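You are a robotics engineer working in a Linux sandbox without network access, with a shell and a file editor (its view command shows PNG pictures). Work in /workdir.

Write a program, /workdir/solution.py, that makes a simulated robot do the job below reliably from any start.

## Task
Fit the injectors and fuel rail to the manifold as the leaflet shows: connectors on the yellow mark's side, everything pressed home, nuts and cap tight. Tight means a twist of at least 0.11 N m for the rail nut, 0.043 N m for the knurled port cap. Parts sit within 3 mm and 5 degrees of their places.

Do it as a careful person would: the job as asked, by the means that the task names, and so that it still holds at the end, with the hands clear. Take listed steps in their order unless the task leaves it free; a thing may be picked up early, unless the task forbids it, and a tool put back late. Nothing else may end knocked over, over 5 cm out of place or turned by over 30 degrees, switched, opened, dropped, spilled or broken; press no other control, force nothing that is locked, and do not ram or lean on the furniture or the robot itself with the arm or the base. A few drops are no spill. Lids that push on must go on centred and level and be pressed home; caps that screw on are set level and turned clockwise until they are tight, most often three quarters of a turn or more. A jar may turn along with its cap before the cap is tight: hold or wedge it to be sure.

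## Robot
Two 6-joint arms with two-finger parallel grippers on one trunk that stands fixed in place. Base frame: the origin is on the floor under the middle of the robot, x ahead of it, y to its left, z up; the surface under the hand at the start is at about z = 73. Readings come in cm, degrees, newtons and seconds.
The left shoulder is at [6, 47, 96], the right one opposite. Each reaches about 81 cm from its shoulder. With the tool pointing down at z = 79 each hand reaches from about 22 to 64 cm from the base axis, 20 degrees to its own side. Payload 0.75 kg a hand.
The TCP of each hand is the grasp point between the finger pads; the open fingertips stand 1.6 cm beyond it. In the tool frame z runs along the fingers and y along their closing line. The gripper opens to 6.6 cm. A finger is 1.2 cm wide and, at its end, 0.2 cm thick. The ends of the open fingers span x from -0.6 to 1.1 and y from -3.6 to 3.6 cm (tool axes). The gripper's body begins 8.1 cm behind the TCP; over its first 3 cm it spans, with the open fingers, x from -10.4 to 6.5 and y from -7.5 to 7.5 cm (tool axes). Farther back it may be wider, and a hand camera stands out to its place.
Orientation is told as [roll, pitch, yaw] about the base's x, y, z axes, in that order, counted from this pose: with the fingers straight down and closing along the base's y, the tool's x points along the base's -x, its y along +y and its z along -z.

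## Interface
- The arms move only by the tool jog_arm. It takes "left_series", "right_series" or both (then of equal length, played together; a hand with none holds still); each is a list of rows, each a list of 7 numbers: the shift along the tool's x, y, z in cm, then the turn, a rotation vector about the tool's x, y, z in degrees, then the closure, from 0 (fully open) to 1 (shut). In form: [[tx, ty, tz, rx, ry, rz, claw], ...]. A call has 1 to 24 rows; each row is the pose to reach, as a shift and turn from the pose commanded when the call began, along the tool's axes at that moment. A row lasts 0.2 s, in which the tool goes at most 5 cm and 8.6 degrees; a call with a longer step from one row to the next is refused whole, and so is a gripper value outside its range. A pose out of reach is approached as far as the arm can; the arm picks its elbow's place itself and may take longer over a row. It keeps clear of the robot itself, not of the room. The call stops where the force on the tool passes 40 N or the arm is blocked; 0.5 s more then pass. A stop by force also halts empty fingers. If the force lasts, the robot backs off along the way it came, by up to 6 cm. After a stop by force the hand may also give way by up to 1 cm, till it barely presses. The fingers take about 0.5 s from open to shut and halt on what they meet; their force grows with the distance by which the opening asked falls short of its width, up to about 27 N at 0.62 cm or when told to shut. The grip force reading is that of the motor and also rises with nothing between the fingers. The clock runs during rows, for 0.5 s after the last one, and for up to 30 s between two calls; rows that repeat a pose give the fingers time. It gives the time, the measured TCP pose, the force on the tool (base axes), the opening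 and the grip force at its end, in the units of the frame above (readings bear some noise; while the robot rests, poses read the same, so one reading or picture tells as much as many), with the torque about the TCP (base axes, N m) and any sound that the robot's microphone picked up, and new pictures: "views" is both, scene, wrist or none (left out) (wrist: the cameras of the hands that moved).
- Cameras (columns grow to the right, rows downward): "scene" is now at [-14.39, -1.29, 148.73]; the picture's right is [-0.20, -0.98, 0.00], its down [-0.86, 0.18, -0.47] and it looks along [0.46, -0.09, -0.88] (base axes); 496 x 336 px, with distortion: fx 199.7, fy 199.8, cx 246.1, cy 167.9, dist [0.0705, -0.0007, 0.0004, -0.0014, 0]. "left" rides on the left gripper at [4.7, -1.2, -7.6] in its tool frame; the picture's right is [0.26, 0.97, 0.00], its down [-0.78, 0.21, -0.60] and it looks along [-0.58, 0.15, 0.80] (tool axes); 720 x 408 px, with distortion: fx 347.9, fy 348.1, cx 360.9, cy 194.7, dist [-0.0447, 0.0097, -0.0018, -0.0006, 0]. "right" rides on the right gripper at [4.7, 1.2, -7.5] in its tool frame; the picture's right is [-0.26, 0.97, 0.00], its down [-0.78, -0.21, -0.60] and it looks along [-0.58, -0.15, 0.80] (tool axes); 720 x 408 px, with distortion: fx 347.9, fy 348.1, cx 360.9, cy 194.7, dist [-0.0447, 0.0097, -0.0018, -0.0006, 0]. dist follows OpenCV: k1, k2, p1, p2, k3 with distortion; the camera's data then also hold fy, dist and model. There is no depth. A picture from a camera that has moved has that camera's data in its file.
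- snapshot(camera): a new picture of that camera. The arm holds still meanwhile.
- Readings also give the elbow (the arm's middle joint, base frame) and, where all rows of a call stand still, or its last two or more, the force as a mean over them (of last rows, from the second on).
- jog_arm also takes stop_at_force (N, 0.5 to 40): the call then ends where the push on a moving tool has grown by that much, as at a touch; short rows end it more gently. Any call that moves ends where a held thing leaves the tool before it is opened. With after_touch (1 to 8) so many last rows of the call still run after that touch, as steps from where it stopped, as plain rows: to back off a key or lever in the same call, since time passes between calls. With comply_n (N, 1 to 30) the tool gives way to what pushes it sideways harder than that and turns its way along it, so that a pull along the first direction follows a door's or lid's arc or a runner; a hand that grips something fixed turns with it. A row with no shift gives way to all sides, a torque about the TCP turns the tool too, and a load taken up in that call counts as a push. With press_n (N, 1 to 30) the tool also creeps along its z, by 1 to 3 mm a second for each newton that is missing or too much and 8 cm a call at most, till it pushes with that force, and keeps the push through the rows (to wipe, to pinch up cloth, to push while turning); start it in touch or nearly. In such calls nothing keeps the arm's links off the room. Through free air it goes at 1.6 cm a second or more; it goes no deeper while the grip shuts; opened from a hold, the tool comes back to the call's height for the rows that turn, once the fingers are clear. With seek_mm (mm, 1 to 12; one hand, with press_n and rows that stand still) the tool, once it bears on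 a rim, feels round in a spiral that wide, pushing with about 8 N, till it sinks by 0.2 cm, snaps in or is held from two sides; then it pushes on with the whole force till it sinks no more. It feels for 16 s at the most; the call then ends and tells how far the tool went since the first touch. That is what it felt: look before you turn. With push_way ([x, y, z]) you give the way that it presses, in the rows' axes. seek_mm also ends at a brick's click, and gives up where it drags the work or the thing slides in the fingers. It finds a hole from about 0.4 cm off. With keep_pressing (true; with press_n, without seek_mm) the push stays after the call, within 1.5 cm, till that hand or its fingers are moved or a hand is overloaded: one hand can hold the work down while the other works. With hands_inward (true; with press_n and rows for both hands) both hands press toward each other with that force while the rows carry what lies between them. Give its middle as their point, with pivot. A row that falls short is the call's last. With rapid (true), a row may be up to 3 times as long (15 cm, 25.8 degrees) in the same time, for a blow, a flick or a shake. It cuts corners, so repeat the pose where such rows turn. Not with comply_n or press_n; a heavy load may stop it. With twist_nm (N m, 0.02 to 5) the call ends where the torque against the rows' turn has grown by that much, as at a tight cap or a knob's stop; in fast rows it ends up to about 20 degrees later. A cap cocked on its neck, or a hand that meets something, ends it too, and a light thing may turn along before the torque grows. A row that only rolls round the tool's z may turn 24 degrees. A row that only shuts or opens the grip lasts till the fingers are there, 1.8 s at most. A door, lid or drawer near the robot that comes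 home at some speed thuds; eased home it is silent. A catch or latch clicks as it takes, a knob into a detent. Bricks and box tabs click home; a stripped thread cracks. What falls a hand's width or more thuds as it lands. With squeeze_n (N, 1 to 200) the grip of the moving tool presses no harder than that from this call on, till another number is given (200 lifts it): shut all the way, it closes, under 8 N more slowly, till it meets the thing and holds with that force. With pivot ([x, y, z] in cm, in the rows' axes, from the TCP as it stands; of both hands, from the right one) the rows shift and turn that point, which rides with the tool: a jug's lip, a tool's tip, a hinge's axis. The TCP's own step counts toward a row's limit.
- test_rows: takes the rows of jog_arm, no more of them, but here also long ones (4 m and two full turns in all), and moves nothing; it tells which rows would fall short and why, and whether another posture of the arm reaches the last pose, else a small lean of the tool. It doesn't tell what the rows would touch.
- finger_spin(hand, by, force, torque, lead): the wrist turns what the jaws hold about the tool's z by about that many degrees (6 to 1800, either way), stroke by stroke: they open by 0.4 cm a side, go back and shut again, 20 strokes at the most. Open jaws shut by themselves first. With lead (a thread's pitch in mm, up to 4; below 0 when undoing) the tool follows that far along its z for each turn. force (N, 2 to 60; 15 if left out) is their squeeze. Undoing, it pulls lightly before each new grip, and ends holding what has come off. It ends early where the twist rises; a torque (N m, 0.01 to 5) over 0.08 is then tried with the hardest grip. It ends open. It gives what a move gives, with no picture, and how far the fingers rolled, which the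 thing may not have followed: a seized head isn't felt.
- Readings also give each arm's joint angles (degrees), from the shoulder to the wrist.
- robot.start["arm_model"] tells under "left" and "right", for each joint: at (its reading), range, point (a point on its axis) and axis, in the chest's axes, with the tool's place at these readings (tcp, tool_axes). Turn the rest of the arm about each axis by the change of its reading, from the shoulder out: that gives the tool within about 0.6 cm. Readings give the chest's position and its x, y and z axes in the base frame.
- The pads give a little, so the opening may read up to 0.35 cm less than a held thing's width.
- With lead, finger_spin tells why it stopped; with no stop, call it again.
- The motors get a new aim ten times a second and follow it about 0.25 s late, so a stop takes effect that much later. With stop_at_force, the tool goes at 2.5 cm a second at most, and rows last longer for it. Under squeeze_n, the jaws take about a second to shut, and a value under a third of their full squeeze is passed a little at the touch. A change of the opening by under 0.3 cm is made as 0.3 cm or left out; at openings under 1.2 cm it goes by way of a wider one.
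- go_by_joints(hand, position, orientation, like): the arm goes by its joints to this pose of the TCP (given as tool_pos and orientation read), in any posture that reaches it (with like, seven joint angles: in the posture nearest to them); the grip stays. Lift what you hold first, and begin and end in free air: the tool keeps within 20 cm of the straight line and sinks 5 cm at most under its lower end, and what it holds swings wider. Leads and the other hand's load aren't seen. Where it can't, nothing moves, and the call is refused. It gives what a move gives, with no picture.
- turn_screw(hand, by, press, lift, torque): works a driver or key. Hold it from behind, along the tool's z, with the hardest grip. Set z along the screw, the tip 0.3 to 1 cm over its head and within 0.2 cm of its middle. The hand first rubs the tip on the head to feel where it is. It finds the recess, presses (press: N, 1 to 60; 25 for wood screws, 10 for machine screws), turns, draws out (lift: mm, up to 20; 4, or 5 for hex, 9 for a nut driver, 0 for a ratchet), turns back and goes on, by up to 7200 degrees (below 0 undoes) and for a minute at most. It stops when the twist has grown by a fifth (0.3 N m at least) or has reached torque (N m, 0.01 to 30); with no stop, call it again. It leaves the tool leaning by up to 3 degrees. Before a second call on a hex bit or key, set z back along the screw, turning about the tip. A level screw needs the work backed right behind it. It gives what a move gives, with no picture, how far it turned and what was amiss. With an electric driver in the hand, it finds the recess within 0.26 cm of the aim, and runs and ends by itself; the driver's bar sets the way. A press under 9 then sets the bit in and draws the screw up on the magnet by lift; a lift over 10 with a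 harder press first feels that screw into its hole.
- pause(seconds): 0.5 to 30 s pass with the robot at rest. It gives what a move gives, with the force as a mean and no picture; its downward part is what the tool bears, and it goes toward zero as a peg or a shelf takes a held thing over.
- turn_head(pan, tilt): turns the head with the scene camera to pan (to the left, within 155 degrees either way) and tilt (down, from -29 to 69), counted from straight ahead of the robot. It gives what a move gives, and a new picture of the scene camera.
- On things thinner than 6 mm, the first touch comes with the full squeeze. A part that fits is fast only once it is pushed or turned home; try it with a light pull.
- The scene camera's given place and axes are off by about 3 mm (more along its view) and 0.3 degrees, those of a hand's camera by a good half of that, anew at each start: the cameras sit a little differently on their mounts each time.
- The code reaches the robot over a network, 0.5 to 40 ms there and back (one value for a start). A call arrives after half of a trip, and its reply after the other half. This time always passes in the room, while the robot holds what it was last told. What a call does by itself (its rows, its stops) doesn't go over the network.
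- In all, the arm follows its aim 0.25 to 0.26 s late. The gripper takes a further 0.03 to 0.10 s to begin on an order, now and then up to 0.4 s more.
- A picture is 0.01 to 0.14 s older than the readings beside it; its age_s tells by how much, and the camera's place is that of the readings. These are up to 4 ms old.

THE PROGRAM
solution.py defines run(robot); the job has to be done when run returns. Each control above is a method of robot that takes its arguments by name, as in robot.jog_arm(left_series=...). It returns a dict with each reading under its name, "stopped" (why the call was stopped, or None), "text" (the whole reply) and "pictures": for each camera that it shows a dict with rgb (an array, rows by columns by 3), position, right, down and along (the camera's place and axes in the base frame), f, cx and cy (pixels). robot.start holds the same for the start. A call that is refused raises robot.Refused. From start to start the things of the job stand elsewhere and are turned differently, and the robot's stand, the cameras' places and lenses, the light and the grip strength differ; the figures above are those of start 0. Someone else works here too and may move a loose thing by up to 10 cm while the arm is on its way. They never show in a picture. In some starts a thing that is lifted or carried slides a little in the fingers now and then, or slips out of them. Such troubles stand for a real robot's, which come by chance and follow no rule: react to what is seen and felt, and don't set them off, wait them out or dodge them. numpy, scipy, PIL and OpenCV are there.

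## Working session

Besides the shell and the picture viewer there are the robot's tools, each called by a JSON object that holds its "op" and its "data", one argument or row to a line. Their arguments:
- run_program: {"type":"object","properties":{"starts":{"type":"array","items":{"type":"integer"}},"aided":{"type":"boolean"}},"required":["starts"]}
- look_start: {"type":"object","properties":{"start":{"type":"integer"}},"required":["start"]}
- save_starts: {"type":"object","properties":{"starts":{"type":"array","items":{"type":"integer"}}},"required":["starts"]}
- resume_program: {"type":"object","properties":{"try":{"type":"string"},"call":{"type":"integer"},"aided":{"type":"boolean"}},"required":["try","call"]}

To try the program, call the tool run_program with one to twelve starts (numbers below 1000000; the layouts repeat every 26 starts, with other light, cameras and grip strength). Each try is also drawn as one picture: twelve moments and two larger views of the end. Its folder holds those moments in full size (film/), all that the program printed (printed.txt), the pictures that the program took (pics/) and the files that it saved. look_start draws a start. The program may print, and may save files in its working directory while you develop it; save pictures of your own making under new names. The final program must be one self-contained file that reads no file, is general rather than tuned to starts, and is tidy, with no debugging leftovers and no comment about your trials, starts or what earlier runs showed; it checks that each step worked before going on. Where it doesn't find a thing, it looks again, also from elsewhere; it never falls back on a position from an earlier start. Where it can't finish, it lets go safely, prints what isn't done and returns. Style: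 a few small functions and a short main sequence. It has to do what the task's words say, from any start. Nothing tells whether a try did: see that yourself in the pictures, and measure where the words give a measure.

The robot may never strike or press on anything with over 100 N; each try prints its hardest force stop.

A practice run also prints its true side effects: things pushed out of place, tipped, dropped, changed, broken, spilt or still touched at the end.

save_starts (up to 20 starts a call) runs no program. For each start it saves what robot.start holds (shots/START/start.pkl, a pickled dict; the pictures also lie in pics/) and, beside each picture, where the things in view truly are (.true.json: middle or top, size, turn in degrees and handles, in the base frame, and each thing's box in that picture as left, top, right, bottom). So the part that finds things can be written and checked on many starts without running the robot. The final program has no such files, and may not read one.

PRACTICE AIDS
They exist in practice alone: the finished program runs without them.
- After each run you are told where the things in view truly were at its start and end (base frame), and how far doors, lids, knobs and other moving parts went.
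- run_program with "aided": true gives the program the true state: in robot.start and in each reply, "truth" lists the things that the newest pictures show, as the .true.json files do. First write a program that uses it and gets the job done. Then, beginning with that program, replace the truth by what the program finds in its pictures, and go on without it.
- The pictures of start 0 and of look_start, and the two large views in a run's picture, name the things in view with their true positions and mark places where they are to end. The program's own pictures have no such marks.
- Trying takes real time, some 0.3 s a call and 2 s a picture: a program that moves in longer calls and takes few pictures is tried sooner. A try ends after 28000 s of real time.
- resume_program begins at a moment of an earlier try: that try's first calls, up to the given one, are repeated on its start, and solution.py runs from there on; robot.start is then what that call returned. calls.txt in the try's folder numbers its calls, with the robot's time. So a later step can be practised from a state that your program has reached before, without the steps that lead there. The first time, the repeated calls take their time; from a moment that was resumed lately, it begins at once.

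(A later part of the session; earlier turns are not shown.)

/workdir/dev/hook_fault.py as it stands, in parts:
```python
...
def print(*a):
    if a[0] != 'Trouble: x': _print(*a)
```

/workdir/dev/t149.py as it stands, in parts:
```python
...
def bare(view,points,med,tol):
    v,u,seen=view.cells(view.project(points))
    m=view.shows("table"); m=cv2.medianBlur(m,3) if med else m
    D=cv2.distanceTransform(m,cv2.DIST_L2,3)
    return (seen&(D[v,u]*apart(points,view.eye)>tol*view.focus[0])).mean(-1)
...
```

```bash
cd /workdir && python3 - <<'E'
import cv2,glob,numpy as np
ims=[]
for n in ('1401','1434','1469','1475'):
    f=glob.glob(f'runs/073_start284/pics/{n}_*.png')[0]
    im=cv2.imread(f); cv2.putText(im,n,(2,14),0,0.5,(0,255,255),1,cv2.LINE_AA); ims.append(im)
cv2.imwrite('v/o.jpg',np.vstack([np.hstack(ims[:2]),np.hstack(ims[2:])]),[1,88])
E
awk '$1>=1365 && $1<=1440' runs/073_start284/calls.txt | tr '\n' ';'; cat src/g_plan.py
```

```text
1365 2139.6 s jog_arm;1366 2140.7 s pause;1367 2140.7 s snapshot;1368 2141.9 s jog_arm;1369 2142.9 s pause;1370 2143.0 s snapshot;1371 2144.0 s jog_arm;1372 2145.3 s jog_arm;1373 2146.7 s jog_arm;1374 2148.2 s jog_arm;1375 2149.6 s jog_arm;1376 2150.6 s pause;1377 2150.7 s snapshot;1378 2153.0 s jog_arm;1379 2154.9 s jog_arm;1380 2156.1 s jog_arm;1381 2157.1 s jog_arm;1382 2162.0 s jog_arm;1383 2162.1 s snapshot;1384 2165.5 s jog_arm;1385 2168.6 s jog_arm;1386 2169.7 s pause;1387 2169.7 s snapshot;1388 2172.0 s jog_arm;1389 2173.0 s pause;1390 2173.1 s snapshot;1391 2180.8 s jog_arm;1392 2181.8 s pause;1393 2181.8 s snapshot;1394 2184.2 s jog_arm;1395 2185.2 s pause;1396 2185.3 s snapshot;1397 2190.7 s jog_arm;1398 2191.7 s pause;1399 2191.7 s snapshot;1400 2198.1 s jog_arm;1401 2202.1 s jog_arm;1402 2203.1 s pause;1403 2203.2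 s snapshot;1404 2204.9 s jog_arm;1405 2206.0 s pause;1406 2206.0 s snapshot;1407 2211.2 s jog_arm;1408 2212.2 s pause;1409 2212.2 s snapshot;1410 2213.3 s jog_arm;1411 2214.4 s pause;1412 2214.4 s snapshot;1413 2215.4 s jog_arm;1414 2216.8 s jog_arm;1415 2218.3 s jog_arm;1416 2219.7 s jog_arm;1417 2220.7 s pause;1418 2220.8 s snapshot;1419 2221.7 s jog_arm;1420 2224.3 s jog_arm;1421 2225.9 s jog_arm;1422 2227.0 s jog_arm;1423 2228.4 s jog_arm;1424 2232.1 s jog_arm;1425 2232.2 s snapshot;1426 2236.1 s jog_arm;1427 2237.1 s pause;1428 2237.2 s snapshot;1429 2239.4 s jog_arm;1430 2240.5 s pause;1431 2240.5 s snapshot;1432 2247.2 s jog_arm;1433 2248.3 s pause;1434 2248.3 s snapshot;1435 2250.1 s jog_arm;1436 2251.1 s pause;1437 2251.2 s snapshot;1438 2255.2 s jog_arm;1439 2256.3 s pause;1440 2256.3 s snapshot;

# ---------------------------------------------------------------- choosing arm and grip

@dataclass
class Move:
    arm: Arm
    width: float
    source: np.ndarray      # the thing's pose now; a round thing may count as turned about its axis
    grip: np.ndarray
    target: np.ndarray
    is_last: bool = True


def cheapest(costs, complaint):
    if np.isinf(costs.min()):
        raise Trouble(complaint)
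    return np.unravel_index(costs.argmin(), costs.shape)


def efforts(arms, thing, poses, grips, count=0):
    """The effort for each pose of the thing, each arm and each grip; after setbacks, chance has a say."""
    costs = np.empty(poses.shape[:-2] + (len(arms), len(grips)))
    for (a, arm), width in product(enumerate(arms), set(grips.width)):
        alike = grips.width == width
        tools = poses[..., None, :, :] @ grips.pose[alike]
        costs[..., a, alike] = arm.stroke_effort(tools, width + SLACK, [thing], count)
    return costs + grips.risk + RANDOM.uniform(0, 0.3 * thing.setbacks, costs.shape)


def odd_grips(arms, thing, poses):
    """The easiest of many grips that pinch a thing askew, for where square ones lack room or reach."""
    def easiest(grips, count):
        return grips[np.argsort(efforts(arms, thing, poses, grips).min((0, 1)))[:count]]

    holds = []
    for _ in range(20):
        grips = thing.kind.grips[RANDOM.integers(len(thing.kind.grips), size=6000 // len(poses))]
        change = twist(RANDOM.uniform(-1, 1, (len(grips), 6)) * (32, 8, 32, 0.1, 0, 0.1), (PAD_X, 0, 1.1))
        grips.pose, grips.risk, grips.is_spare = grips.pose @ change, 8.5 * (1 - change[:, 1, 1]), True
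        holds.append(easiest(grips, 50))
    return easiest(thing.kind.keeping_clear(holds), 30)


def stopovers(bench, thing, rests):
    """Free places where the thing could be put down on the table."""
    kind, n = thing.kind, 1500
    places = RANDOM.uniform((25, -45, 0), (60, 45, 0), (n, 3)) * RANDOM.choice([(1, 1, 1), (1, 0.3, 1)], n)
    poses = at(places) @ kind.strewn(n, rests)
    points = carry(poses, kind.shape.probes)
    free = clearance(bench.others(thing), points * (1, 1, 0) + (TABLE + 1.5) * UP, np.zeros(1), floor=-99) > 2.4
    may_roll = kind.is_round & (tilt_of(poses) > 10)
    return poses[free & (bench.inset(points).min(1) > 2.5 + 6 * may_roll)][:60 if kind.is_round else 150]


def is_cramped(arms, thing, obstacle):
    """Whether this further obstacle would leave no good way to take the thing."""
    grips, poses = thing.kind.grips, thing.pose @ SPINS
    tools = (poses[:, None] @ grips.pose)[efforts(arms, thing, poses, grips).min(1) < 4]
    points, radii = hand_balls(grips.width[0] + SLACK)
    return not len(tools) or clearance([obstacle], carry(tools, points), radii, floor=-99).max() < 1


def plan(bench, thing, seat, stroke=0, by_table=False):
    """The next move that brings the thing to its seat, by way of the table if need be.

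    From the seat, the hand is to have room for a clockwise stroke of so many degrees.
    """
    def least(poses, count=0, extra=0.0):
        """For each row of poses, each arm and each grip: the least effort, and the pose that has it."""
        costs = efforts(arms, thing, poses, grips, count) + np.reshape(extra, (-1, 1, 1))
        return costs.min(1), costs.argmin(1)

    arms, kind, grips = bench.arms, thing.kind, thing.kind.grips
    ways = kind.spins if kind is RAIL else SPINS
    to_turn = np.sqrt(np.abs(yaw_of(ways))) / 10 * (kind is INJECTOR)
    here, there = (thing.pose @ kind.spins)[None], (seat @ ways)[None]
    if least(here)[0].min() > 2 and kind is not RAIL:
        grips = np.concatenate([grips, odd_grips(arms, thing, here[0])]).view(np.recarray)
    (take, take_as), (put, put_as) = least(here), least(there, stroke // 15, to_turn)
    sight = grips.pose[:, 2, :3] @ unit(arms[0].mount[:3, 3] - (PAD_X, 0, 1.2))
    slant = 1 + grips.pose[:, 2, 2] + 5 * np.abs(sight - (0.9 if kind is INJECTOR else 1))
    put = np.where(grips.is_spare, np.inf, put + slant * (2 if stroke else 1))
    if by_table or (take + put).min() > put.min() + 3:
        stops = stopovers(bench, thing, kind.rests[:2])[:, None] @ kind.spins[::2]
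        (costs, costs_as), onward = least(stops), put[0]
        for _ in range(3):
            values = 3 + (costs + onward).min((1, 2), initial=30 if by_table else np.inf)[:, None, None]
            onward = np.minimum(put[0], (costs + values).min(0, initial=np.inf))
        put, put_as, there = np.r_[put, costs + values], np.r_[put_as, costs_as], [*there, *stops]
        put[0] = np.inf if by_table else put[0]
    k, a, g = cheapest(take + put, f"there is no way to get hold of the {kind.name}")
    note("plan", kind.name, arms[a].side, "direct" if k == 0 else "relay", "cost", take[0, a, g], put[k, a, g], "pitch", 180 - tilt_of(grips.pose[g]), "top", bool(grips.pose[g][2, 0] > 0), "hold", f"w{grips.width[g]:.2f}s{grips.risk[g]:.1f}")
    source, target = here[0, take_as[0, a, g]], there[k][put_as[k, a, g]]
    return Move(arms[a], grips.width[g], source, grips.pose[g], target, k == 0)


def rolling(T):
    """The poses through which a fallen rail rolls on the table, nearly a quarter turn toward upright."""
    poses = T[..., None, :, :] @ ry(np.arange(0, 81, 5))
    heights = poses[..., 2:3, 3] - carry(poses, RAIL.shape.corners)[..., 2].min(-1, keepdims=True)
    shifts = heights * UP + np.radians(5) * np.cumsum(heights, -2) * np.cross(poses[..., :3, 1], UP)
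    return at(shifts - shifts[..., :1, :]) @ poses


def is_open(bench, thing, paths):
    """Along which of these paths the thing stays on the table and clear of all others."""
    points = carry(paths, thing.shape.probes).reshape(len(paths), -1, 3)
    return np.minimum(clearance(bench.others(thing), points, np.zeros(1), floor=-99), bench.inset(points).min(1)) > 0.6


def plan_roll(bench, rail):
    """The move that rolls a fallen rail by a bracket, or else one that takes it to where there is room for that."""
    arms, grips = bench.arms, RAIL.keeping_clear(BRACKETS)
    stops = np.r_[[rail.pose], stopovers(bench, rail, ry((-90, 180)))]
    paths = rolling(stops)[:, ::4]
    onward = efforts(arms, rail, paths[:, -1], RAIL.grips).min((1, 2)) / 4
    onward[~is_open(bench, rail, paths)] = np.inf
    total = efforts(arms, rail, paths, grips).max(1) + onward[:, None, None]
    is_ready = total[0].min() < 3
    if not is_ready:
        grips = RAIL.grips
        costs = efforts(arms, rail, stops, grips)
        total = costs[0] + costs + 3 * total.min((1, 2), keepdims=True)
    k, a, g = cheapest(total[:1] if is_ready else total, "there is no room to set the rail upright")
    note("plan roll", arms[a].side, is_ready, total[k, a, g], tilt_of(rail.pose), tilt_of(stops[k]))
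    return Move(arms[a], grips.width[g], rail.pose, grips.pose[g], stops[k], is_ready)


def grip_effort(arms, thing, askew=False):
    """The effort of the easiest grip on a thing where it lies."""
    poses = thing.pose @ thing.kind.spins
    return efforts(arms, thing, poses, odd_grips(arms, thing, poses) if askew else thing.kind.grips).min(initial=np.inf)


def fingertip_on(arm, thing, place):
    """The best tool pose that has a corner of the shut fingertips on top of a thing, over a place, and its room."""
    top, turns = at(*place[:2], carry(thing.pose, thing.shape.corners)[:, 2].max()), SPINS @ DOWN
    for spread in (25, 12, 6, 3, 1):
        turns = (turn(RANDOM.normal(size=(60, len(turns), 3)) * spread) @ turns).reshape(-1, 4, 4)
        poses = top @ turns @ at(0.45 * np.sign(turns[:, 2, 0]) - PAD_X, 0, -TIP_Z)
        margin = arm.margin(poses)
        room = arm.room(poses, 0.1, [thing], 0) + np.minimum(margin, 0.01 * margin)
        turns = turns[np.argsort(-room)[:24]]
    note("fingertip", room.max(), arm.joints(poses[room.argmax()]), turns[0, 2, :3])
    return poses[room.argmax()], room.max()


def plan_drag(bench, thing):
    """A stroke, too short to topple the thing, that draws it toward where it can be gripped; None if there is none."""
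    arm = min(bench.arms, key=lambda a: apart(a.shoulder, thing.middle))
    angles, lengths = grid(range(0, 360, 15), (4, 8, 12))
    ways = rz(angles)[:, :3, 0]
    paths = at(ways[:, None] * np.outer(lengths, np.linspace(0.1, 1, 10))[..., None]) @ thing.pose
    costs = efforts([arm], thing, paths[:, -1:] @ thing.kind.spins[::2], thing.kind.grips).min((1, 2, 3)) + lengths / 8
    costs[~is_open(bench, thing, paths)] = np.inf
    way = ways[costs.argmin()]
    note("plan drag", angles[costs.argmin()], lengths[costs.argmin()], costs.min())
    T, room = fingertip_on(arm, thing, thing.middle - 0.45 * way)
    if np.isinf(costs.min()) or room < -0.6:
        return None
    return Move(arm, 0.1, thing.pose, inv(thing.pose) @ T, at(2.1 * way) @ thing.pose, False)


def plan_aside(bench, arm):
    """A pose in which to put the held thing down, at rest if the grip allows it; after setbacks, farther off."""
    hanging = turn(rotation_of(DOWN @ inv(arm.grip)))
    for rests in (arm.held.kind.rests[:1], arm.held.kind.rests[:2], [hanging]):
        stops = (stopovers(bench, arm.held, rests)[:, None] @ arm.held.kind.spins).reshape(-1, 4, 4)
        costs = arm.effort(stops @ arm.grip, arm.opening + SLACK, [arm.held])
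        if np.any(costs < 5):
            detours = np.abs(apart(stops[:, :3, 3], arm.held.middle) - 6 * arm.held.setbacks)
            return stops[(costs + 0.02 * detours).argmin()]
    raise Trouble(f"there is no room to put down the {arm.held.kind.name}")


def plan_stroke(bench, thing, angle):
    """A grip from which an upright thing can be turned by this angle or a good part of it, and that part."""
    grips = thing.kind.holds[0]
    grips = grips[(grips.pose[:, 2, 2] < -0.65) & (np.abs(grips.pose[:, 1, 1]) > 0.99)]
    poses = at(thing.pose[:3, 3]) @ SPINS[::-1 if angle > 0 else 1]
    extra = 0.5 * (1 + grips.pose[:, 2, 2]) + [[0.1 * (arm is not bench.busy)] for arm in bench.arms]
    for count in range(min(8, int(abs(angle) / 15) + 1), 0, -1):
        costs = efforts(bench.arms, thing, poses, grips, count) + extra
        if costs.min() < 0.5 + 3 / count:
            k, a, g = np.unravel_index(costs.argmin(), costs.shape)
            note("plan stroke", bench.arms[a].side, costs.min(), 180 - tilt_of(grips.pose[g]), count)
            grip = inv(thing.pose) @ poses[k] @ grips.pose[g]
            move = Move(bench.arms[a], grips.width[g], thing.pose, grip, thing.pose)
            return move, np.clip(angle, -15 * count, 15 * count)
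    raise Trouble(f"no hand has room to turn the {thing.kind.name}")
```

View /workdir/v/o.jpg

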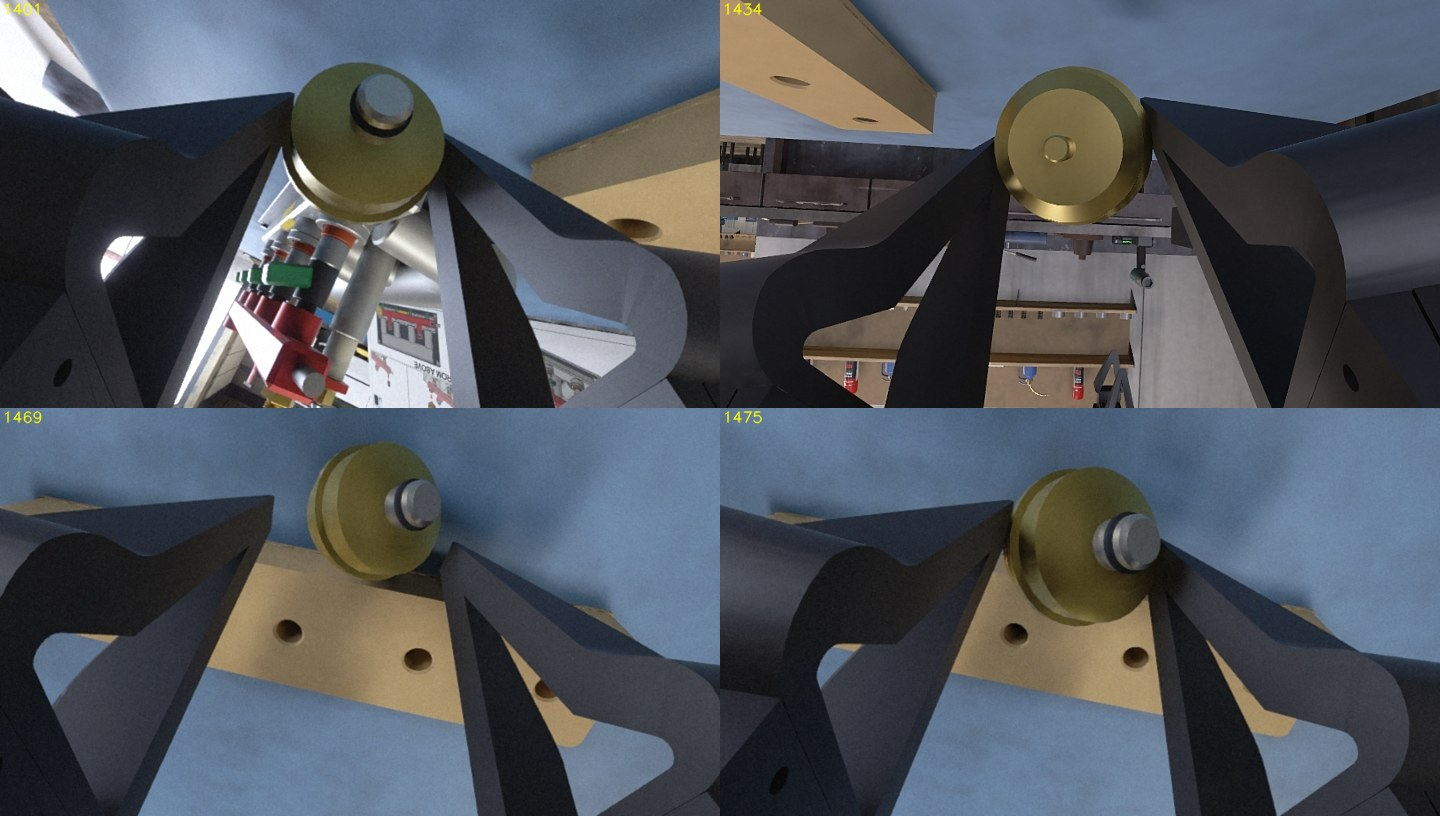

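```bash
cd /workdir && sed -n 1,304p src/d_kinds.py | grep -n -i "seal\|regulator\|^def \|^class " | head -60; ls dev/*.sh; cat dev/go.sh; ls dev | grep -i "res" ; ls -t dev | head -20
```

```text
9:def hold(frame, width, below=9, depth=0.45, sides=(0,), risk=0, is_spare=False):
25:class Kind:
83:REGULATOR = Kind("regulator", regulator_shape(), "brass", 1, rx((78, 107, 90, 45, 135, 0)),
91:SEAL = Kind("seal", ring_shape("orange", 0.925, 1.1, 0.49), "orange", 4, TWO_WAYS,
98:LOOSE = (RAIL, BOARD, REGULATOR, INJECTOR, SEAL, SPACER, NUT, CAP)
102:class Thing:
117:def robot_body():
127:def clearance(things, points, radii, cap=3.0, floor=TABLE):
142:def share_of(colour, views, masks, points):
153:def spots(kind, views, things):
155:    telling = kind in (INJECTOR, SEAL, RAIL)
177:def best_views(views, place, size, things):
185:def best_of_groups(views, shape, groups, count):
191:def resting_fits(kind, views, place, things):
204:def look_alikes(kind, views, T):
213:def locate(kind, views, place, things):
231:        sunk = 0.4 * (kind is SEAL)     # it may lie crosswise in a port
241:def orient_cap(views, T, things):
254:def find(kind, views, things, mistakes=()):
275:def find_upright(views, shape, xs, ys):
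283:def find_manifold(views):
293:def find_table(view):
300:def find_leaflet(views, manifold):
dev/d.sh
dev/go.sh
dev/hard.sh
dev/n.sh
#!/bin/bash
# go.sh [run call [steps]]
cd /workdir; python3 dev/build.py dev/devtail.py
if [ -n "$3" ]; then echo "STATE['steps']=$3" >> solution.py; fi
python3 -m py_compile solution.py; python3 dev/lint.py
if [ -n "$1" ]; then ls /workdir/runs/$1*/ck_$2.pkl | tee dev/resume.txt; fi
resume.txt
t161.py
t160.py
final_072.py
src_072
resume.txt
t149.py
bare.pkl
t146.py
t148.py
t147.py
t145.py
final_068.py
src_068
t144.py
devtail.py
show.py
t143.py
t142.py
poses.pkl
t140.py
```

```bash
cd /workdir && cat dev/devtail.py; cat dev/resume.txt; sed -n 1,100p src/d_kinds.py; cat dev/ed.py; python3 -c "
import pickle;print(pickle.load(open('dev/bare.pkl','rb')))"; diff runs/070_start251/solution.py runs/071_start251/solution.py | head -30; tail -32 runs/071_start251/solution.py
```

```text
import pickle, time, traceback, os, json
np.set_printoptions(precision=2, suppress=True, linewidth=200)
cv2.setNumThreads(1)
CALLS, CROPS, TRUTH, STATE = [0], [], [], dict(pages=0)
NOTES, OUT = open('notes.txt', 'w'), open('out.pkl', 'wb')
def note(*a):
    a = [round(float(x), 2) if isinstance(x, (float, np.floating)) else x for x in a]
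    NOTES.write(' '.join(map(str, [f"[{CALLS[0]}]", *a])) + '\n'); NOTES.flush()
class Spy:
    def __init__(s, robot): s._r = robot; s.start = robot.start; s.Refused = robot.Refused
    def __getattr__(s, name):
        f = getattr(s._r, name)
        def call(**kw):
            try: rep = f(**kw)
            finally: CALLS[0] += 1
            extra = [l for l in rep['text'].split('\n') if not l.startswith(('left_', 'right_', 'chest', 'head', 'clock', 'truth', 'taken')) and 'joints allow' not in l and 'stops so far' not in l]
            pickle.dump(('log', (CALLS[0], name, kw, {k: v for k, v in rep.items() if k not in ('pictures', 'text') and (k != 'truth' or name == 'snapshot')}, extra)), OUT)
            if (extra or rep.get('stopped')) and 'torque grew' not in str(rep.get('stopped')): note('   !', name, ' | '.join(extra).replace('the commanded pose is now the measured one', '')[:300])
            if 'truth' in rep: TRUTH[:] = rep['truth']
            if CALLS[0] > STATE.get('limit', 2600): raise SystemError('call limit')
            return rep
        return call
def tell(thing):
    c = carry(thing.pose, thing.shape.corners); c = (c.min(0) + c.max(0)) / 2
    ts = [t for t in TRUTH if t['name'].endswith(thing.kind.name)]
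    if not ts: return ''
    t = min(ts, key=lambda t: apart(t['centre'], c))
    return f"| true {t['centre'][:2]} z {t['foot_top_z']} tilt {t['tilt']} yaw {t['yaw']:.0f} mine-true {(c - t['centre']).round(1)}"
def peek(arm, thing):
    if not TRUTH: return ''
    arm.snap(); return tell(thing)
def feel(arm, start, home):
    r = arm.reply; D = arm.pose @ inv(start)
    return f"({yaw_of(D):.0f} w{arm.width:.2f} M{np.array(r[arm.side + '_wrist_torque'])[2]:.2f} d{apart(carry(D, home[:3, 3])[:2], home[:2, 3]):.2f}{'*' if r['stopped'] else ''})"
def crop(v, P, cm, items, label, size=200):
    u = v.project(np.array(P, float)[None])[0]; scale = size / 2 / (cm * v.focus[0] / apart(P, v.eye))
    M = np.array([[scale, 0, size / 2 - scale * u[0]], [0, scale, size / 2 - scale * u[1]]])
    im = cv2.warpAffine(v.rgb, M, (size, size), flags=cv2.INTER_CUBIC)
    for shape, T, blockers in items:
        for p in v.outline(shape, T, blockers)[1]:
            cv2.circle(im, tuple((16 * (M @ np.r_[p, 1])).astype(int)), 8, (255, 0, 255), -1, cv2.LINE_AA, 4)
    cv2.putText(im, f'{CALLS[0]} {label}', (2, 11), 0, 0.4, (255, 255, 0), 1, cv2.LINE_AA)
    return im
def keep_crop(view, thing, label):
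    CROPS.append(crop(view, thing.middle, min(0.6 * thing.kind.size + 0.8, 9), [(thing.shape, thing.pose, ())], label))
    if len(CROPS) == 45: flush_crops()
def flush_crops():
    if CROPS:
        ims = CROPS + [0 * CROPS[0]] * (-len(CROPS) % 9)
        cv2.imwrite(f"fits{STATE['pages']}.jpg", np.vstack([np.hstack(ims[i:i + 9]) for i in range(0, len(ims), 9)])[..., ::-1], [1, 90])
        STATE['pages'] += 1; CROPS.clear()
_sense_grip = sense_grip
def sense_grip(arm, view):
    r = _sense_grip(arm, view); keep_crop(view, arm.held, 'hand'); return r
_snap = Arm.snap
def snap(self):
    v = _snap(self)
    d = {k: x for k, x in v.__dict__.items() if k not in ('smooth', 'colours')}
    d.update(call=CALLS[0], tool=self.pose, mount=self.mount, width=self.width, side=self.side, grip=self.grip, held=self.held and self.held.kind.name,
             things=[(t.kind.name, t.pose, t.fitted) for t in self.things], truth=list(TRUTH))
    d['rgb'] = cv2.imencode('.jpg', d['rgb'][..., ::-1], [cv2.IMWRITE_JPEG_QUALITY, 93, cv2.IMWRITE_JPEG_SAMPLING_FACTOR, cv2.IMWRITE_JPEG_SAMPLING_FACTOR_444])[1]; d['free'] = cv2.imencode('.png', d['free'])[1]
    pickle.dump(('view', d), OUT); OUT.flush()
    return v
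Arm.snap = snap
KINDS = {k.name: k for k in LOOSE + (MANIFOLD, LEAFLET, BODY.kind)}; KINDS["base"] = BODY.kind
def checkpoint(b, label, **extra):
    things = b.things + [b.work] * (b.work is not None and b.work not in b.things)
    st = dict(call=CALLS[0], things=[dict(t.__dict__, kind=t.kind.name) for t in things], n=len(b.things), busy=b.busy and b.busy.side, extra=extra, sounds=b.sounds, table=b.table,
              work=b.work and things.index(b.work), random=RANDOM.bit_generator.state, count=STATE['count'],
              arms=[dict({k: v for k, v in a.__dict__.items() if k not in ('robot', 'things', 'held', 'reply', 'sounds', 'camera')}, held=a.held and b.things.index(a.held)) for a in b.arms])
    pickle.dump(st, open(f'ck_{CALLS[0]}.pkl', 'wb')); note('CHECKPOINT', label, 'cpu', round(time.process_time()))
def restore(b, robot):
    st = pickle.load(open(open('/workdir/dev/resume.txt').read().strip(), 'rb')); CALLS[0] = st['call']
    b.robot = robot; b.table = st.get('table', st['things'][1]['pose'][:2, 3] + np.array([(-21, -59), (45, 59)])); things = []; b.sounds = st['sounds']; RANDOM.bit_generator.state = st['random']
    for d in st['things']:
        t = Thing(KINDS[d['kind']], d['pose']); t.__dict__.update(d, kind=t.kind); things.append(t)
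    b.arms, b.things, b.work = [], things[:st['n']], st['work'] and things[st['work']]
    for d in st['arms']:
        a = Arm.__new__(Arm); a.__dict__.update(d); a.robot, a.things, a.sounds = robot, b.things, b.sounds
        a.held = d['held'] and b.things[d['held']]; a.read(robot.start); b.arms.append(a)
        a.camera = View(robot._r.snapshot(camera=a.side)['pictures'][a.side]); CALLS[0] += 1; a.camera.pose = a.mount; a.camera.free = a.camera.without(finger_hulls(WIDE), EYE)
    b.busy = next((a for a in b.arms if a.side == st['busy']), None)
    STATE.update(skip=st['count'], work=b.work, trouble=st['extra'].get('trouble'))
_persist, _recover, _run = persist, recover, run
def recover(b, step, seat):
    checkpoint(b, 'trouble', trouble=True); _recover(b, step, seat)
def persist(b, action, step, seat):
    STATE['count'] = STATE.get('count', 0) + 1
    if STATE['count'] < STATE.get('skip', 0): return True
    if STATE['count'] >= STATE.get('skip', 0) + STATE.get('steps', 99): raise SystemError('enough')
    def act(b, step, seat):
        if STATE.pop('trouble', None): b.work = STATE['work']; raise Trouble('resumed')
        action(b, step, seat)
    if not STATE.get('trouble') and (action is fit or STATE['count'] == 1): checkpoint(b, 'before ' + step.kind.name)
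    return _persist(b, act, step, seat)
def run(robot):
    robot = Spy(robot)
    try:
        if robot.start['clock'] > 0:
            Bench.__init__, Bench.survey = restore, lambda b: None
        _run(robot)
    except Exception:
        note(traceback.format_exc()[-1500:]); print(traceback.format_exc()[-300:])
    flush_crops(); OUT.flush()
    note('cpu', time.process_time())
/workdir/runs/068_start251/ck_418.pkl


# ---------------------------------------------------------------- the kinds of things, and where they are

PAD_X, TIP_Z = 0.37, 1.65       # middle of the fingertips' edge, in the tool frame
SLACK = 1.0     # how much wider than a thing the fingers open


def hold(frame, width, below=9, depth=0.45, sides=(0,), risk=0, is_spare=False):
    """The grips that pinch a thing squarely across the z axis of a frame.

    The fingertips reach past the frame's origin by at most depth, and along its axis by at most below.
    Spare grips only serve to move the thing on the table.
    """
    pitch, roll, side = grid(np.arange(0, 151, 7.5), (0, 180), sides)
    sin, cos = np.sin(np.radians(pitch)), np.cos(np.radians(pitch))
    deep = np.clip((below - 0.5 * sin) / np.maximum(cos, 0.1), 0.2, depth)
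    grips = np.recarray(len(pitch), [("pose", float, (4, 4)), ("width", float), ("risk", float), ("is_spare", bool)])
    grips.pose = frame @ rz(side) @ ry(-pitch) @ DOWN @ rz(roll) @ at(-PAD_X, 0, deep - TIP_Z)
    grips.width, grips.risk, grips.is_spare = width, risk, is_spare
    return grips


@dataclass(eq=False)
class Kind:
    name: str
    shape: Shape
    colour: str                 # the colour by which it is spotted
    count: int = 1
    rests: tuple = (EYE,)       # the ways it can lie on the table; it is put down in one of the first two
    holds: tuple = ()
    squeeze: float = 200
    is_round: bool = True

    @cached_property
    def size(self):
        return apart(*self.shape.bounds)

    @property
    def spins(self):
        """The turns about its axis that leave it as it was."""
        return SPINS if self.is_round else EYE[None]

    @cached_property
    def patch(self):
        """Points on the part of the surface that has the telling colour."""
        points, _, colours = self.shape.skin
        return points[colours == list(COLOURS).index(self.colour)]

    @cached_property
    def grips(self):
        return self.keeping_clear(self.holds)

    def keeping_clear(self, holds):
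        """Those grips of the holds in which the open hand keeps clear of the thing itself."""
        grips = np.concatenate(holds).view(np.recarray)
        gaps = np.zeros(len(grips))
        for width in set(grips.width):
            alike, (points, radii) = grips.width == width, hand_balls(width + SLACK)
            gaps[alike] = (self.shape.distance(carry(grips.pose[alike], points)) - radii).min(1)
        return grips[gaps > -0.12]

    def strewn(self, n, rests=None):
        """So many poses at rest on the table, about the origin, turned at random."""
        rests = np.array(self.rests if rests is None else rests) @ at(-self.shape.middle * UP)
        rests = at(0, 0, TABLE - carry(rests, self.shape.corners)[..., 2].min(1)) @ rests
        return rz(RANDOM.uniform(0, 360, n)) @ RANDOM.choice(rests, n)


TWO_WAYS, THREE_WAYS = (EYE, rx(90)), (EYE, rx(90), rx(180))
MANIFOLD = Kind("manifold", manifold_shape(), "yellow")
LEAFLET = Kind("leaflet", leaflet_shape(), "white")
BOARD = Kind("board", board_shape(), "wood")
RAIL = Kind("rail", rail_shape(), "red", 1, ry((0, -90)),
            [hold(at(0, y, z), 2.2, depth=0.8, sides=(90, -90), risk=abs(y) / 4 + 1.5 * (z - 1.4))
             for y in range(-4, 5) for z in (1.4, 2.1, 2.5)]
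            + [hold(at(0, y, 2.2) @ ry(roll + skew), 2.2, depth=depth, sides=(90, -90),
                    risk=abs(y) / 4 + abs(skew) / 8, is_spare=True)
               for y, skew, (roll, depth) in product((-3, 0, 3), (-13, 0, 13), ((0, 1), (90, 0.5), (180, 1)))],
            is_round=False)
BRACKETS = [hold(stud @ at(x, 0, 3.05), 2.4, depth=depth, sides=(180,))
            for stud in STUDS for x, depth in ((0, 0.9), (-0.5, 0.4))]
REGULATOR = Kind("regulator", regulator_shape(), "brass", 1, rx((78, 107, 90, 45, 135, 0)),
                 [hold(at(0, 0, 2.4), 4.15, depth=0.9)])
INJECTOR = Kind("injector", injector_shape(), "green", 4, (*rx((90, -90) * 2) @ rz((0, 0, -40, 40)), ry(-62), EYE),
                [hold(at(0, 0, 6.3), 1.25, sides=range(0, 360, 15)),
                 hold(at(0, 0, 2.45), 1.65, depth=0.35, sides=np.r_[75:106:15, 255:286:15], is_spare=True),
                 hold(at(0, 0, 0.8), 0.85, depth=0.3, sides=np.r_[60:121:15, 240:301:15], is_spare=True),
                 hold(at(-1.88, 0, 4.6) @ ry(110), 1.1, depth=0.35, sides=(90, -90), is_spare=True)],
                is_round=False)
SEAL = Kind("seal", ring_shape("orange", 0.925, 1.1, 0.49), "orange", 4, TWO_WAYS,
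            [hold(at(0, 0, 0.85), 1.85, 0.38)], squeeze=4)
SPACER = Kind("spacer", ring_shape("light", 0.9, 2.5, 0.43), "light", 2, TWO_WAYS, [hold(at(0, 0, 1.7), 1.8)])
NUT = Kind("nut", nut_shape(), "brass", 2, THREE_WAYS,
           [hold(at(0, 0, 0.68), 1.5, 0.42), hold(at(0, 0, 0.3) @ DOWN, 1.7, 0.42, risk=1, is_spare=True)])
CAP = Kind("cap", cap_shape(), "glossy", 1, THREE_WAYS,
           [hold(at(0, 0, 1.0), 1.55, 0.6), hold(at(0, 0, 0.5) @ DOWN, 1.55, 0.6, risk=1, is_spare=True)])
LOOSE = (RAIL, BOARD, REGULATOR, INJECTOR, SEAL, SPACER, NUT, CAP)


import glob
def sub(old,new,count=1):
    hits=[f for f in glob.glob('/workdir/src/*.py') if old in open(f).read()]
    assert len(hits)==1,(old[:70],hits)
    s=open(hits[0]).read();assert count==0 or s.count(old)==count,(old[:70],s.count(old))
    open(hits[0],'w').write(s.replace(old,new))
def func(start,new):
    """replace the def/class that begins with this text"""
    hits=[f for f in glob.glob('/workdir/src/*.py') if start in open(f).read()]
    assert len(hits)==1,(start,hits)
    L=open(hits[0]).read().split('\n');i=next(k for k,l in enumerate(L) if start in l)
    ind=len(L[i])-len(L[i].lstrip());j=i+1
    while j<len(L) and (not L[j].strip() or len(L[j])-len(L[j].lstrip())>ind): j+=1
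    while not L[j-1].strip(): j-=1
    if not new.strip():
        while j<len(L) and not L[j].strip(): j+=1
    open(hits[0],'w').write('\n'.join(L[:i]+(new.strip('\n').split('\n') if new.strip() else [])+L[j:]))
[('056_start201', 138, 'injector', array([62.1, 14.2, 73.8]), np.float64(1.5408872906609739), [np.float64(0.0), np.float64(0.0), np.float64(0.0), np.float64(0.0)], np.float64(33.84157043224094)), ('056_start201', 138, 'seal', array([42.1, -0.5, 73.5]), np.float64(0.9867241981544709), [np.float64(0.0), np.float64(0.0), np.float64(0.0), np.float64(0.0)], np.float64(15.291571943681472)), ('056_start201', 141, 'seal', array([42.1, -0.5, 73.5]), np.float64(0.9867241981544709), [np.float64(0.0), np.float64(0.0), np.float64(0.0), np.float64(0.0)], np.float64(15.136794063232962)), ('056_start201', 194, 'rail', array([ 33.5, -14.6,  75.3]), np.float64(0.5760707004865182), [np.float64(0.0), np.float64(0.0), np.float64(0.0), np.float64(0.0)], np.float64(25.52657032393216)), ('056_start201', 194, 'injector', array([62.1, 14.2, 73.8]), np.float64(1.5408872906609739), [np.float64(0.0), np.float64(0.0), np.float64(0.0), np.float64(0.0)], np.float64(29.545362400340068)), ('056_start201', 194, 'injector', array([40.7, 20.3, 73.8]), np.float64(0.9844784518198101), [np.float64(0.0), np.float64(0.0), np.float64(0.0), np.float64(0.0)], np.float64(29.25503909875073)), ('056_start201', 194, 'seal', array([30.9, 12.7, 73.5]), np.float64(0.8102046140589625), [np.float64(0.0), np.float64(0.0), np.float64(0.0), np.float64(0.0)], np.float64(28.234486405356318)), ('056_start201', 194, 'seal', array([37. , 34.3, 73.5]), np.float64(0.5539580610723948), [np.float64(0.0), np.float64(0.0), np.float64(0.0), np.float64(0.0)], np.float64(41.39470766469626)), ('056_start201', 197, 'rail', array([ 33.5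, -14.6,  75.3]), np.float64(0.5760707004865182), [np.float64(0.0), np.float64(0.0), np.float64(0.0), np.float64(0.0)], np.float64(32.423487875915214)), ('056_start201', 197, 'seal', array([30.9, 12.7, 73.5]), np.float64(0.8102046140589625), [np.float64(0.0), np.float64(0.0), np.float64(0.0), np.float64(0.0)], np.float64(27.87509898332735)), ('056_start201', 197, 'cap', array([ 42.5, -25.7,  73.7]), np.float64(1.1739074669728684), [np.float64(0.4625< truncated 1141068 characters >2_start99', 907, 'cap', array([ 48.8, -30. ,  73.6]), np.float64(1.2169222451107928), [np.float64(0.0625), np.float64(0.0625), np.float64(0.0), np.float64(0.0)], np.float64(28.61666670527784)), ('042_start99', 910, 'rail', array([37.4,  4.3, 75.3]), np.float64(1.9190219471211563), [np.float64(0.0), np.float64(0.0), np.float64(0.0), np.float64(0.0)], np.float64(43.40838402698811)), ('042_start99', 910, 'board', array([54.5, 22.9, 74.1]), 99, [np.float64(0.0), np.float64(0.0), np.float64(0.0), np.float64(0.0)], np.float64(57.92798806725894)), ('042_start99', 910, 'regulator', array([60.8, 11.3, 75. ]), np.float64(1.471245071462462), [np.float64(0.0), np.float64(0.0), np.float64(0.0), np.float64(0.0)], np.float64(48.01332576769602)), ('042_start99', 910, 'spacer', array([ 36.8, -15.7,  74.2]), np.float64(1.3588733467908967), [np.float64(0.0), np.float64(0.0), np.float64(0.0), np.float64(0.0)], np.float64(31.419311798704488)), ('042_start99', 913, 'board', array([54.5, 22.9, 74.1]), np.float64(1.57758890669607), [np.float64(0.0125), np.float64(0.0), np.float64(0.0), np.float64(0.0)], np.float64(49.686189000798194)), ('042_start99', 913, 'regulator', array([60.8, 11.3, 75. ]), np.float64(1.471245071462462), [np.float64(0.0), np.float64(0.0), np.float64(0.0), np.float64(0.0)], np.float64(37.73627184518234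)), ('042_start99', 913, 'spacer', array([ 65.3, -16.1,  74.3]), np.float64(1.3530469802932186), [np.float64(0.0), np.float64(0.0), np.float64(0.0), np.float64(0.0)], np.float64(15.82257167231051)), ('042_start99', 916, 'spacer', array([ 65.3, -16.1,  74.3]), np.float64(1.3530469802932186), [np.float64(0.0), np.float64(0.0), np.float64(0.0), np.float64(0.0)], np.float64(15.72444708932397)), ('042_start99', 916, 'nut', array([ 71.6, -29. ,  73.5]), np.float64(1.2617897677989078), [np.float64(0.0), np.float64(0.0), np.float64(0.0), np.float64(0.0)], np.float64(21.980484267976085)), ('042_start99', 977, 'rail', array([37.4,  4.3, 75.3]), np.float64(1.9190219471211563), [np.float64(0.0), np.float64(0.0), np.float64(0.0), np.float64(0.0)], np.float64(29.788870608875897)), ('042_start99', 980, 'rail', array([37.4,  4.3, 75.3]), np.float64(1.9190219471211563), [np.float64(0.0), np.float64(0.0), np.float64(0.0), np.float64(0.0)], np.float64(24.936832323818248)), ('042_start99', 980, 'nut', array([ 71.6, -29. ,  73.5]), np.float64(1.2617897677989078), [np.float64(0.0), np.float64(0.0), np.float64(0.0), np.float64(0.0)], np.float64(48.603373160162036)), ('042_start99', 980, 'nut', array([ 45.1, -36.3,  73.6]), np.float64(1.2190967618251922), [np.float64(0.2125), np.float64(0.075), np.float64(0.0125), np.float64(0.0)], np.float64(48.19405313480511)), ('042_start99', 980, 'cap', array([ 48.8, -30. ,  73.6]), np.float64(1.2169222451107928), [np.float64(0.125), np.float64(0.0875), np.float64(0.0), np.float64(0.0)], np.float64(42.88607845033599)), ('042_start99', 983, 'spacer', array([ 36.8, -15.7,  74.2]), np.float64(1.3588733467908967), [np.float64(0.0), np.float64(0.0), np.float64(0.0), np.float64(0.0)], np.float64(16.10936200602403)), ('042_start99', 986, 'rail', array([37.4,  4.3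, 75.3]), np.float64(1.9190219471211563), [np.float64(0.0125), np.float64(0.0), np.float64(0.0), np.float64(0.0)], np.float64(26.511523770049997)), ('042_start99', 986, 'spacer', array([ 36.8, -15.7,  74.2]), np.float64(1.3588733467908967), [np.float64(0.0), np.float64(0.0), np.float64(0.0), np.float64(0.0)], np.float64(16.05188718498297)), ('042_start99', 1020, 'rail', array([37.4,  4.3, 75.3]), np.float64(1.9190219471211563), [np.float64(0.0125), np.float64(0.0), np.float64(0.0), np.float64(0.0)], np.float64(36.601478164720234)), ('042_start99', 1020, 'regulator', array([60.8, 11.3, 75. ]), np.float64(1.471245071462462), [np.float64(0.0), np.float64(0.0), np.float64(0.0), np.float64(0.0)], np.float64(40.93447762048128)), ('042_start99', 1020, 'nut', array([ 45.1, -36.3,  73.6]), np.float64(1.2190967618251922), [np.float64(0.275), np.float64(0.25), np.float64(0.1625), np.float64(0.0125)], np.float64(32.50114187358836)), ('042_start99', 1020, 'cap', array([ 48.8, -30. ,  73.6]), np.float64(1.2169222451107928), [np.float64(0.0625), np.float64(0.0125), np.float64(0.0), np.float64(0.0)], np.float64(29.200073231818024)), ('042_start99', 1023, 'rail', array([37.4,  4.3, 75.3]), np.float64(1.9190219471211563), [np.float64(0.0), np.float64(0.0), np.float64(0.0), np.float64(0.0)], np.float64(42.554313133699864)), ('042_start99', 1023, 'board', array([54.5, 22.9, 74.1]), 99, [np.float64(0.0125), np.float64(0.0), np.float64(0.0), np.float64(0.0)], np.float64(52.84479803966715)), ('042_start99', 1023, 'regulator', array([60.8, 11.3, 75. ]), np.float64(1.471245071462462), [np.float64(0.0), np.float64(0.0), np.float64(0.0), np.float64(0.0)], np.float64(41.82490738054049)), ('042_start99', 1026, 'rail', array([37.4,  4.3, 75.3]), np.float64(1.9190219471211563), [np.float64(0.0125), np.float64(0.0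), np.float64(0.0), np.float64(0.0)], np.float64(30.691117637940916)), ('042_start99', 1026, 'board', array([54.5, 22.9, 74.1]), np.float64(1.57758890669607), [np.float64(0.0), np.float64(0.0), np.float64(0.0), np.float64(0.0)], np.float64(43.921832406200494)), ('042_start99', 1029, 'rail', array([37.4,  4.3, 75.3]), np.float64(1.9190219471211563), [np.float64(0.0125), np.float64(0.0), np.float64(0.0), np.float64(0.0)], np.float64(31.392661452462498)), ('042_start99', 1029, 'board', array([54.5, 22.9, 74.1]), np.float64(1.57758890669607), [np.float64(0.0), np.float64(0.0), np.float64(0.0), np.float64(0.0)], np.float64(52.577972912096214)), ('042_start99', 1029, 'regulator', array([60.8, 11.3, 75. ]), np.float64(1.471245071462462), [np.float64(0.025), np.float64(0.0), np.float64(0.0), np.float64(0.0)], np.float64(49.38635428078576)), ('042_start99', 1105, 'board', array([54.5, 22.9, 74.1]), 99, [np.float64(0.0), np.float64(0.0), np.float64(0.0), np.float64(0.0)], np.float64(56.391818786804)), ('042_start99', 1105, 'regulator', array([60.8, 11.3, 75. ]), np.float64(1.471245071462462), [np.float64(0.0), np.float64(0.0), np.float64(0.0), np.float64(0.0)], np.float64(49.29859820344286)), ('042_start99', 1105, 'nut', array([ 71.6, -29. ,  73.5]), np.float64(1.2617897677989078), [np.float64(0.075), np.float64(0.0625), np.float64(0.0), np.float64(0.0)], np.float64(46.07490614975748)), ('042_start99', 1105, 'cap', array([ 48.8, -30. ,  73.6]), np.float64(1.2169222451107928), [np.float64(0.025), np.float64(0.0), np.float64(0.0), np.float64(0.0)], np.float64(37.38127389543157)), ('042_start99', 1108, 'board', array([54.5, 22.9, 74.1]), np.float64(1.57758890669607), [np.float64(0.0), np.float64(0.0), np.float64(0.0), np.float64(0.0)], np.float64(48.862887360619915)), ('042_start99',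 1108, 'nut', array([ 71.6, -29. ,  73.5]), np.float64(1.2617897677989078), [np.float64(0.2), np.float64(0.05), np.float64(0.0), np.float64(0.0)], np.float64(54.47594162551773)), ('042_start99', 1108, 'nut', array([ 45.1, -36.3,  73.6]), np.float64(1.2190967618251922), [np.float64(0.2375), np.float64(0.1), np.float64(0.0), np.float64(0.0)], np.float64(47.71251077504627)), ('042_start99', 1108, 'cap', array([ 48.8, -30. ,  73.6]), np.float64(1.2169222451107928), [np.float64(0.15), np.float64(0.0625), np.float64(0.025), np.float64(0.0)], np.float64(44.73919785933274)), ('042_start99', 1111, 'nut', array([ 71.6, -29. ,  73.5]), np.float64(1.2617897677989078), [np.float64(0.0), np.float64(0.0), np.float64(0.0), np.float64(0.0)], np.float64(15.007449395556385)), ('042_start99', 1114, 'nut', array([ 71.6, -29. ,  73.5]), np.float64(1.2617897677989078), [np.float64(0.0125), np.float64(0.0), np.float64(0.0), np.float64(0.0)], np.float64(15.504430695027597)), ('042_start99', 1270, 'board', array([54.5, 22.9, 74.1]), np.float64(1.57758890669607), [np.float64(0.0125), np.float64(0.0), np.float64(0.0), np.float64(0.0)], np.float64(38.06101226433174)), ('042_start99', 1270, 'regulator', array([60.8, 11.3, 75. ]), np.float64(1.471245071462462), [np.float64(0.0), np.float64(0.0), np.float64(0.0), np.float64(0.0)], np.float64(31.942277954223318)), ('042_start99', 1273, 'board', array([54.5, 22.9, 74.1]), np.float64(1.57758890669607), [np.float64(0.0), np.float64(0.0), np.float64(0.0), np.float64(0.0)], np.float64(40.75638776015178)), ('042_start99', 1276, 'nut', array([ 45.1, -36.3,  73.6]), np.float64(1.2190967618251922), [np.float64(0.0), np.float64(0.0), np.float64(0.0), np.float64(0.0)], np.float64(15.41897370935)), ('042_start99', 1276, 'cap', array([ 48.8, -30. ,  73.6]), np.float64(1.2169222451107928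), [np.float64(0.0125), np.float64(0.0), np.float64(0.0), np.float64(0.0)], np.float64(17.664558707346686)), ('042_start99', 1279, 'nut', array([ 45.1, -36.3,  73.6]), np.float64(1.2190967618251922), [np.float64(0.0), np.float64(0.0), np.float64(0.0), np.float64(0.0)], np.float64(14.91241787411647)), ('042_start99', 1279, 'cap', array([ 48.8, -30. ,  73.6]), np.float64(1.2169222451107928), [np.float64(0.225), np.float64(0.1625), np.float64(0.0875), np.float64(0.0)], np.float64(15.69450828558902)), ('042_start99', 1434, 'board', array([54.5, 22.9, 74.1]), np.float64(1.57758890669607), [np.float64(0.0), np.float64(0.0), np.float64(0.0), np.float64(0.0)], np.float64(50.38422662486615)), ('042_start99', 1437, 'board', array([54.5, 22.9, 74.1]), 99, [np.float64(0.0), np.float64(0.0), np.float64(0.0), np.float64(0.0)], np.float64(56.131079340302804)), ('042_start99', 1441, 'board', array([54.5, 22.9, 74.1]), np.float64(1.57758890669607), [np.float64(0.0), np.float64(0.0), np.float64(0.0), np.float64(0.0)], np.float64(21.01890419088406)), ('042_start99', 1441, 'regulator', array([60.8, 11.3, 75. ]), np.float64(1.471245071462462), [np.float64(0.0), np.float64(0.0), np.float64(0.0), np.float64(0.0)], np.float64(17.21152411583794)), ('042_start99', 1444, 'board', array([54.5, 22.9, 74.1]), np.float64(1.57758890669607), [np.float64(0.0), np.float64(0.0), np.float64(0.0), np.float64(0.0)], np.float64(17.670986822523478)), ('042_start99', 1444, 'regulator', array([60.8, 11.3, 75. ]), np.float64(1.471245071462462), [np.float64(0.0), np.float64(0.0), np.float64(0.0), np.float64(0.0)], np.float64(17.757047181024404)), ('042_start99', 1474, 'regulator', array([38.9, 12.7, 75.1]), np.float64(1.6732616650502916), [np.float64(0.1625), np.float64(0.075), np.float64(0.0), np.float64(0.0)], np.float64(17.98786089382985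)), ('042_start99', 1477, 'regulator', array([38.9, 12.7, 75.1]), np.float64(1.6732616650502916), [np.float64(0.15), np.float64(0.025), np.float64(0.0), np.float64(0.0)], np.float64(17.9478247448049)), ('042_start99', 1518, 'cap', array([ 48.8, -30. ,  73.6]), np.float64(1.2169222451107928), [np.float64(0.0375), np.float64(0.0), np.float64(0.0), np.float64(0.0)], np.float64(34.20486726021987)), ('042_start99', 1521, 'cap', array([ 48.8, -30. ,  73.6]), np.float64(1.2169222451107928), [np.float64(0.1), np.float64(0.05), np.float64(0.0), np.float64(0.0)], np.float64(34.07915292799453)), ('042_start99', 1525, 'cap', array([ 48.8, -30. ,  73.6]), np.float64(1.2169222451107928), [np.float64(0.1375), np.float64(0.0375), np.float64(0.0), np.float64(0.0)], np.float64(15.305060205023878)), ('042_start99', 1528, 'cap', array([ 48.8, -30. ,  73.6]), np.float64(1.2169222451107928), [np.float64(0.1875), np.float64(0.1), np.float64(0.0), np.float64(0.0)], np.float64(15.06334385342861)), ('042_start99', 1560, 'cap', array([32.3, -0.9, 73.7]), np.float64(1.4454224723665425), [np.float64(0.0), np.float64(0.0), np.float64(0.0), np.float64(0.0)], np.float64(15.270806534037018)), ('042_start99', 1563, 'cap', array([32.3, -0.9, 73.7]), np.float64(1.4454224723665425), [np.float64(0.1), np.float64(0.0), np.float64(0.0), np.float64(0.0)], np.float64(15.260870722147622)), ('042_start99', 1668, 'board', array([54.5, 22.9, 74.1]), np.float64(1.57758890669607), [np.float64(0.0), np.float64(0.0), np.float64(0.0), np.float64(0.0)], np.float64(34.13199764914667)), ('042_start99', 1671, 'board', array([54.5, 22.9, 74.1]), np.float64(1.57758890669607), [np.float64(0.0), np.float64(0.0), np.float64(0.0), np.float64(0.0)], np.float64(30.741663065410627))]
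447,448c447,448
<         widths = cv2.distanceTransform(cv2.medianBlur(self.shows("table"), 3), cv2.DIST_L2, 3)
<         return seen & (widths[v, u] * apart(points, self.eye) > 1.2 * self.focus[0])
---
>         widths = cv2.distanceTransform(self.shows("table"), cv2.DIST_L2, 3)
>         return seen & (widths[v, u] * apart(points, self.eye) > 1.5 * self.focus[0])
677d676
<     is_gone: bool = False       # whether it was seen to have left this pose
1211c1210
<         """A picture from this pose, or none if the hand does not get there; it also tells which things have moved."""
---
>         """A picture from this pose, or none if the hand does not get there."""
1217,1221c1216
<         view = self.snap()
<         for thing in self.things:
<             if not thing.fitted and view.is_bare(carry(thing.pose, thing.shape.probes)).mean() > 0.15:
<                 thing.is_gone = True
<         return [view]
---
>         return [self.snap()]
1401,1402c1396
<         thing.is_gone = score < 0.19
<         if not thing.is_gone:
---
>         if score > 0.19:
1405c1399
<         return not thing.is_gone
---
>         return score > 0.19
1407,1413c1401,1414
        a.held = d['held'] and b.things[d['held']]; a.read(robot.start); b.arms.append(a)
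        a.camera = View(robot._r.snapshot(camera=a.side)['pictures'][a.side]); CALLS[0] += 1; a.camera.pose = a.mount; a.camera.free = a.camera.without(finger_hulls(WIDE), EYE)
    b.busy = next((a for a in b.arms if a.side == st['busy']), None)
    STATE.update(skip=st['count'], work=b.work, trouble=st['extra'].get('trouble'))
_persist, _recover, _run = persist, recover, run
def recover(b, step, seat):
    checkpoint(b, 'trouble', trouble=True); _recover(b, step, seat)
def persist(b, action, step, seat):
    STATE['count'] = STATE.get('count', 0) + 1
    if STATE['count'] < STATE.get('skip', 0): return True
    if STATE['count'] >= STATE.get('skip', 0) + STATE.get('steps', 99): raise SystemError('enough')
    def act(b, step, seat):
        if STATE.pop('trouble', None): b.work = STATE['work']; raise Trouble('resumed')
        action(b, step, seat)
    if not STATE.get('trouble') and (action is fit or STATE['count'] == 1): checkpoint(b, 'before ' + step.kind.name)
    return _persist(b, act, step, seat)
def run(robot):
    robot = Spy(robot)
    try:
        if robot.start['clock'] > 0:
            Bench.__init__, Bench.survey = restore, lambda b: None
        _run(robot)
    except Exception:
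        note(traceback.format_exc()[-1500:]); print(traceback.format_exc()[-300:])
    flush_crops(); OUT.flush()
    note('cpu', time.process_time())
STATE['steps']=4
_restore = restore
def restore(b, robot):
    _restore(b, robot)
    for a in b.arms: a.aim = lifted(0.5, a.read_pose)
    STATE.update(trouble=True, work=min(b.all(INJECTOR), key=lambda t: apart(t.middle, (32, -3, 74))))
```

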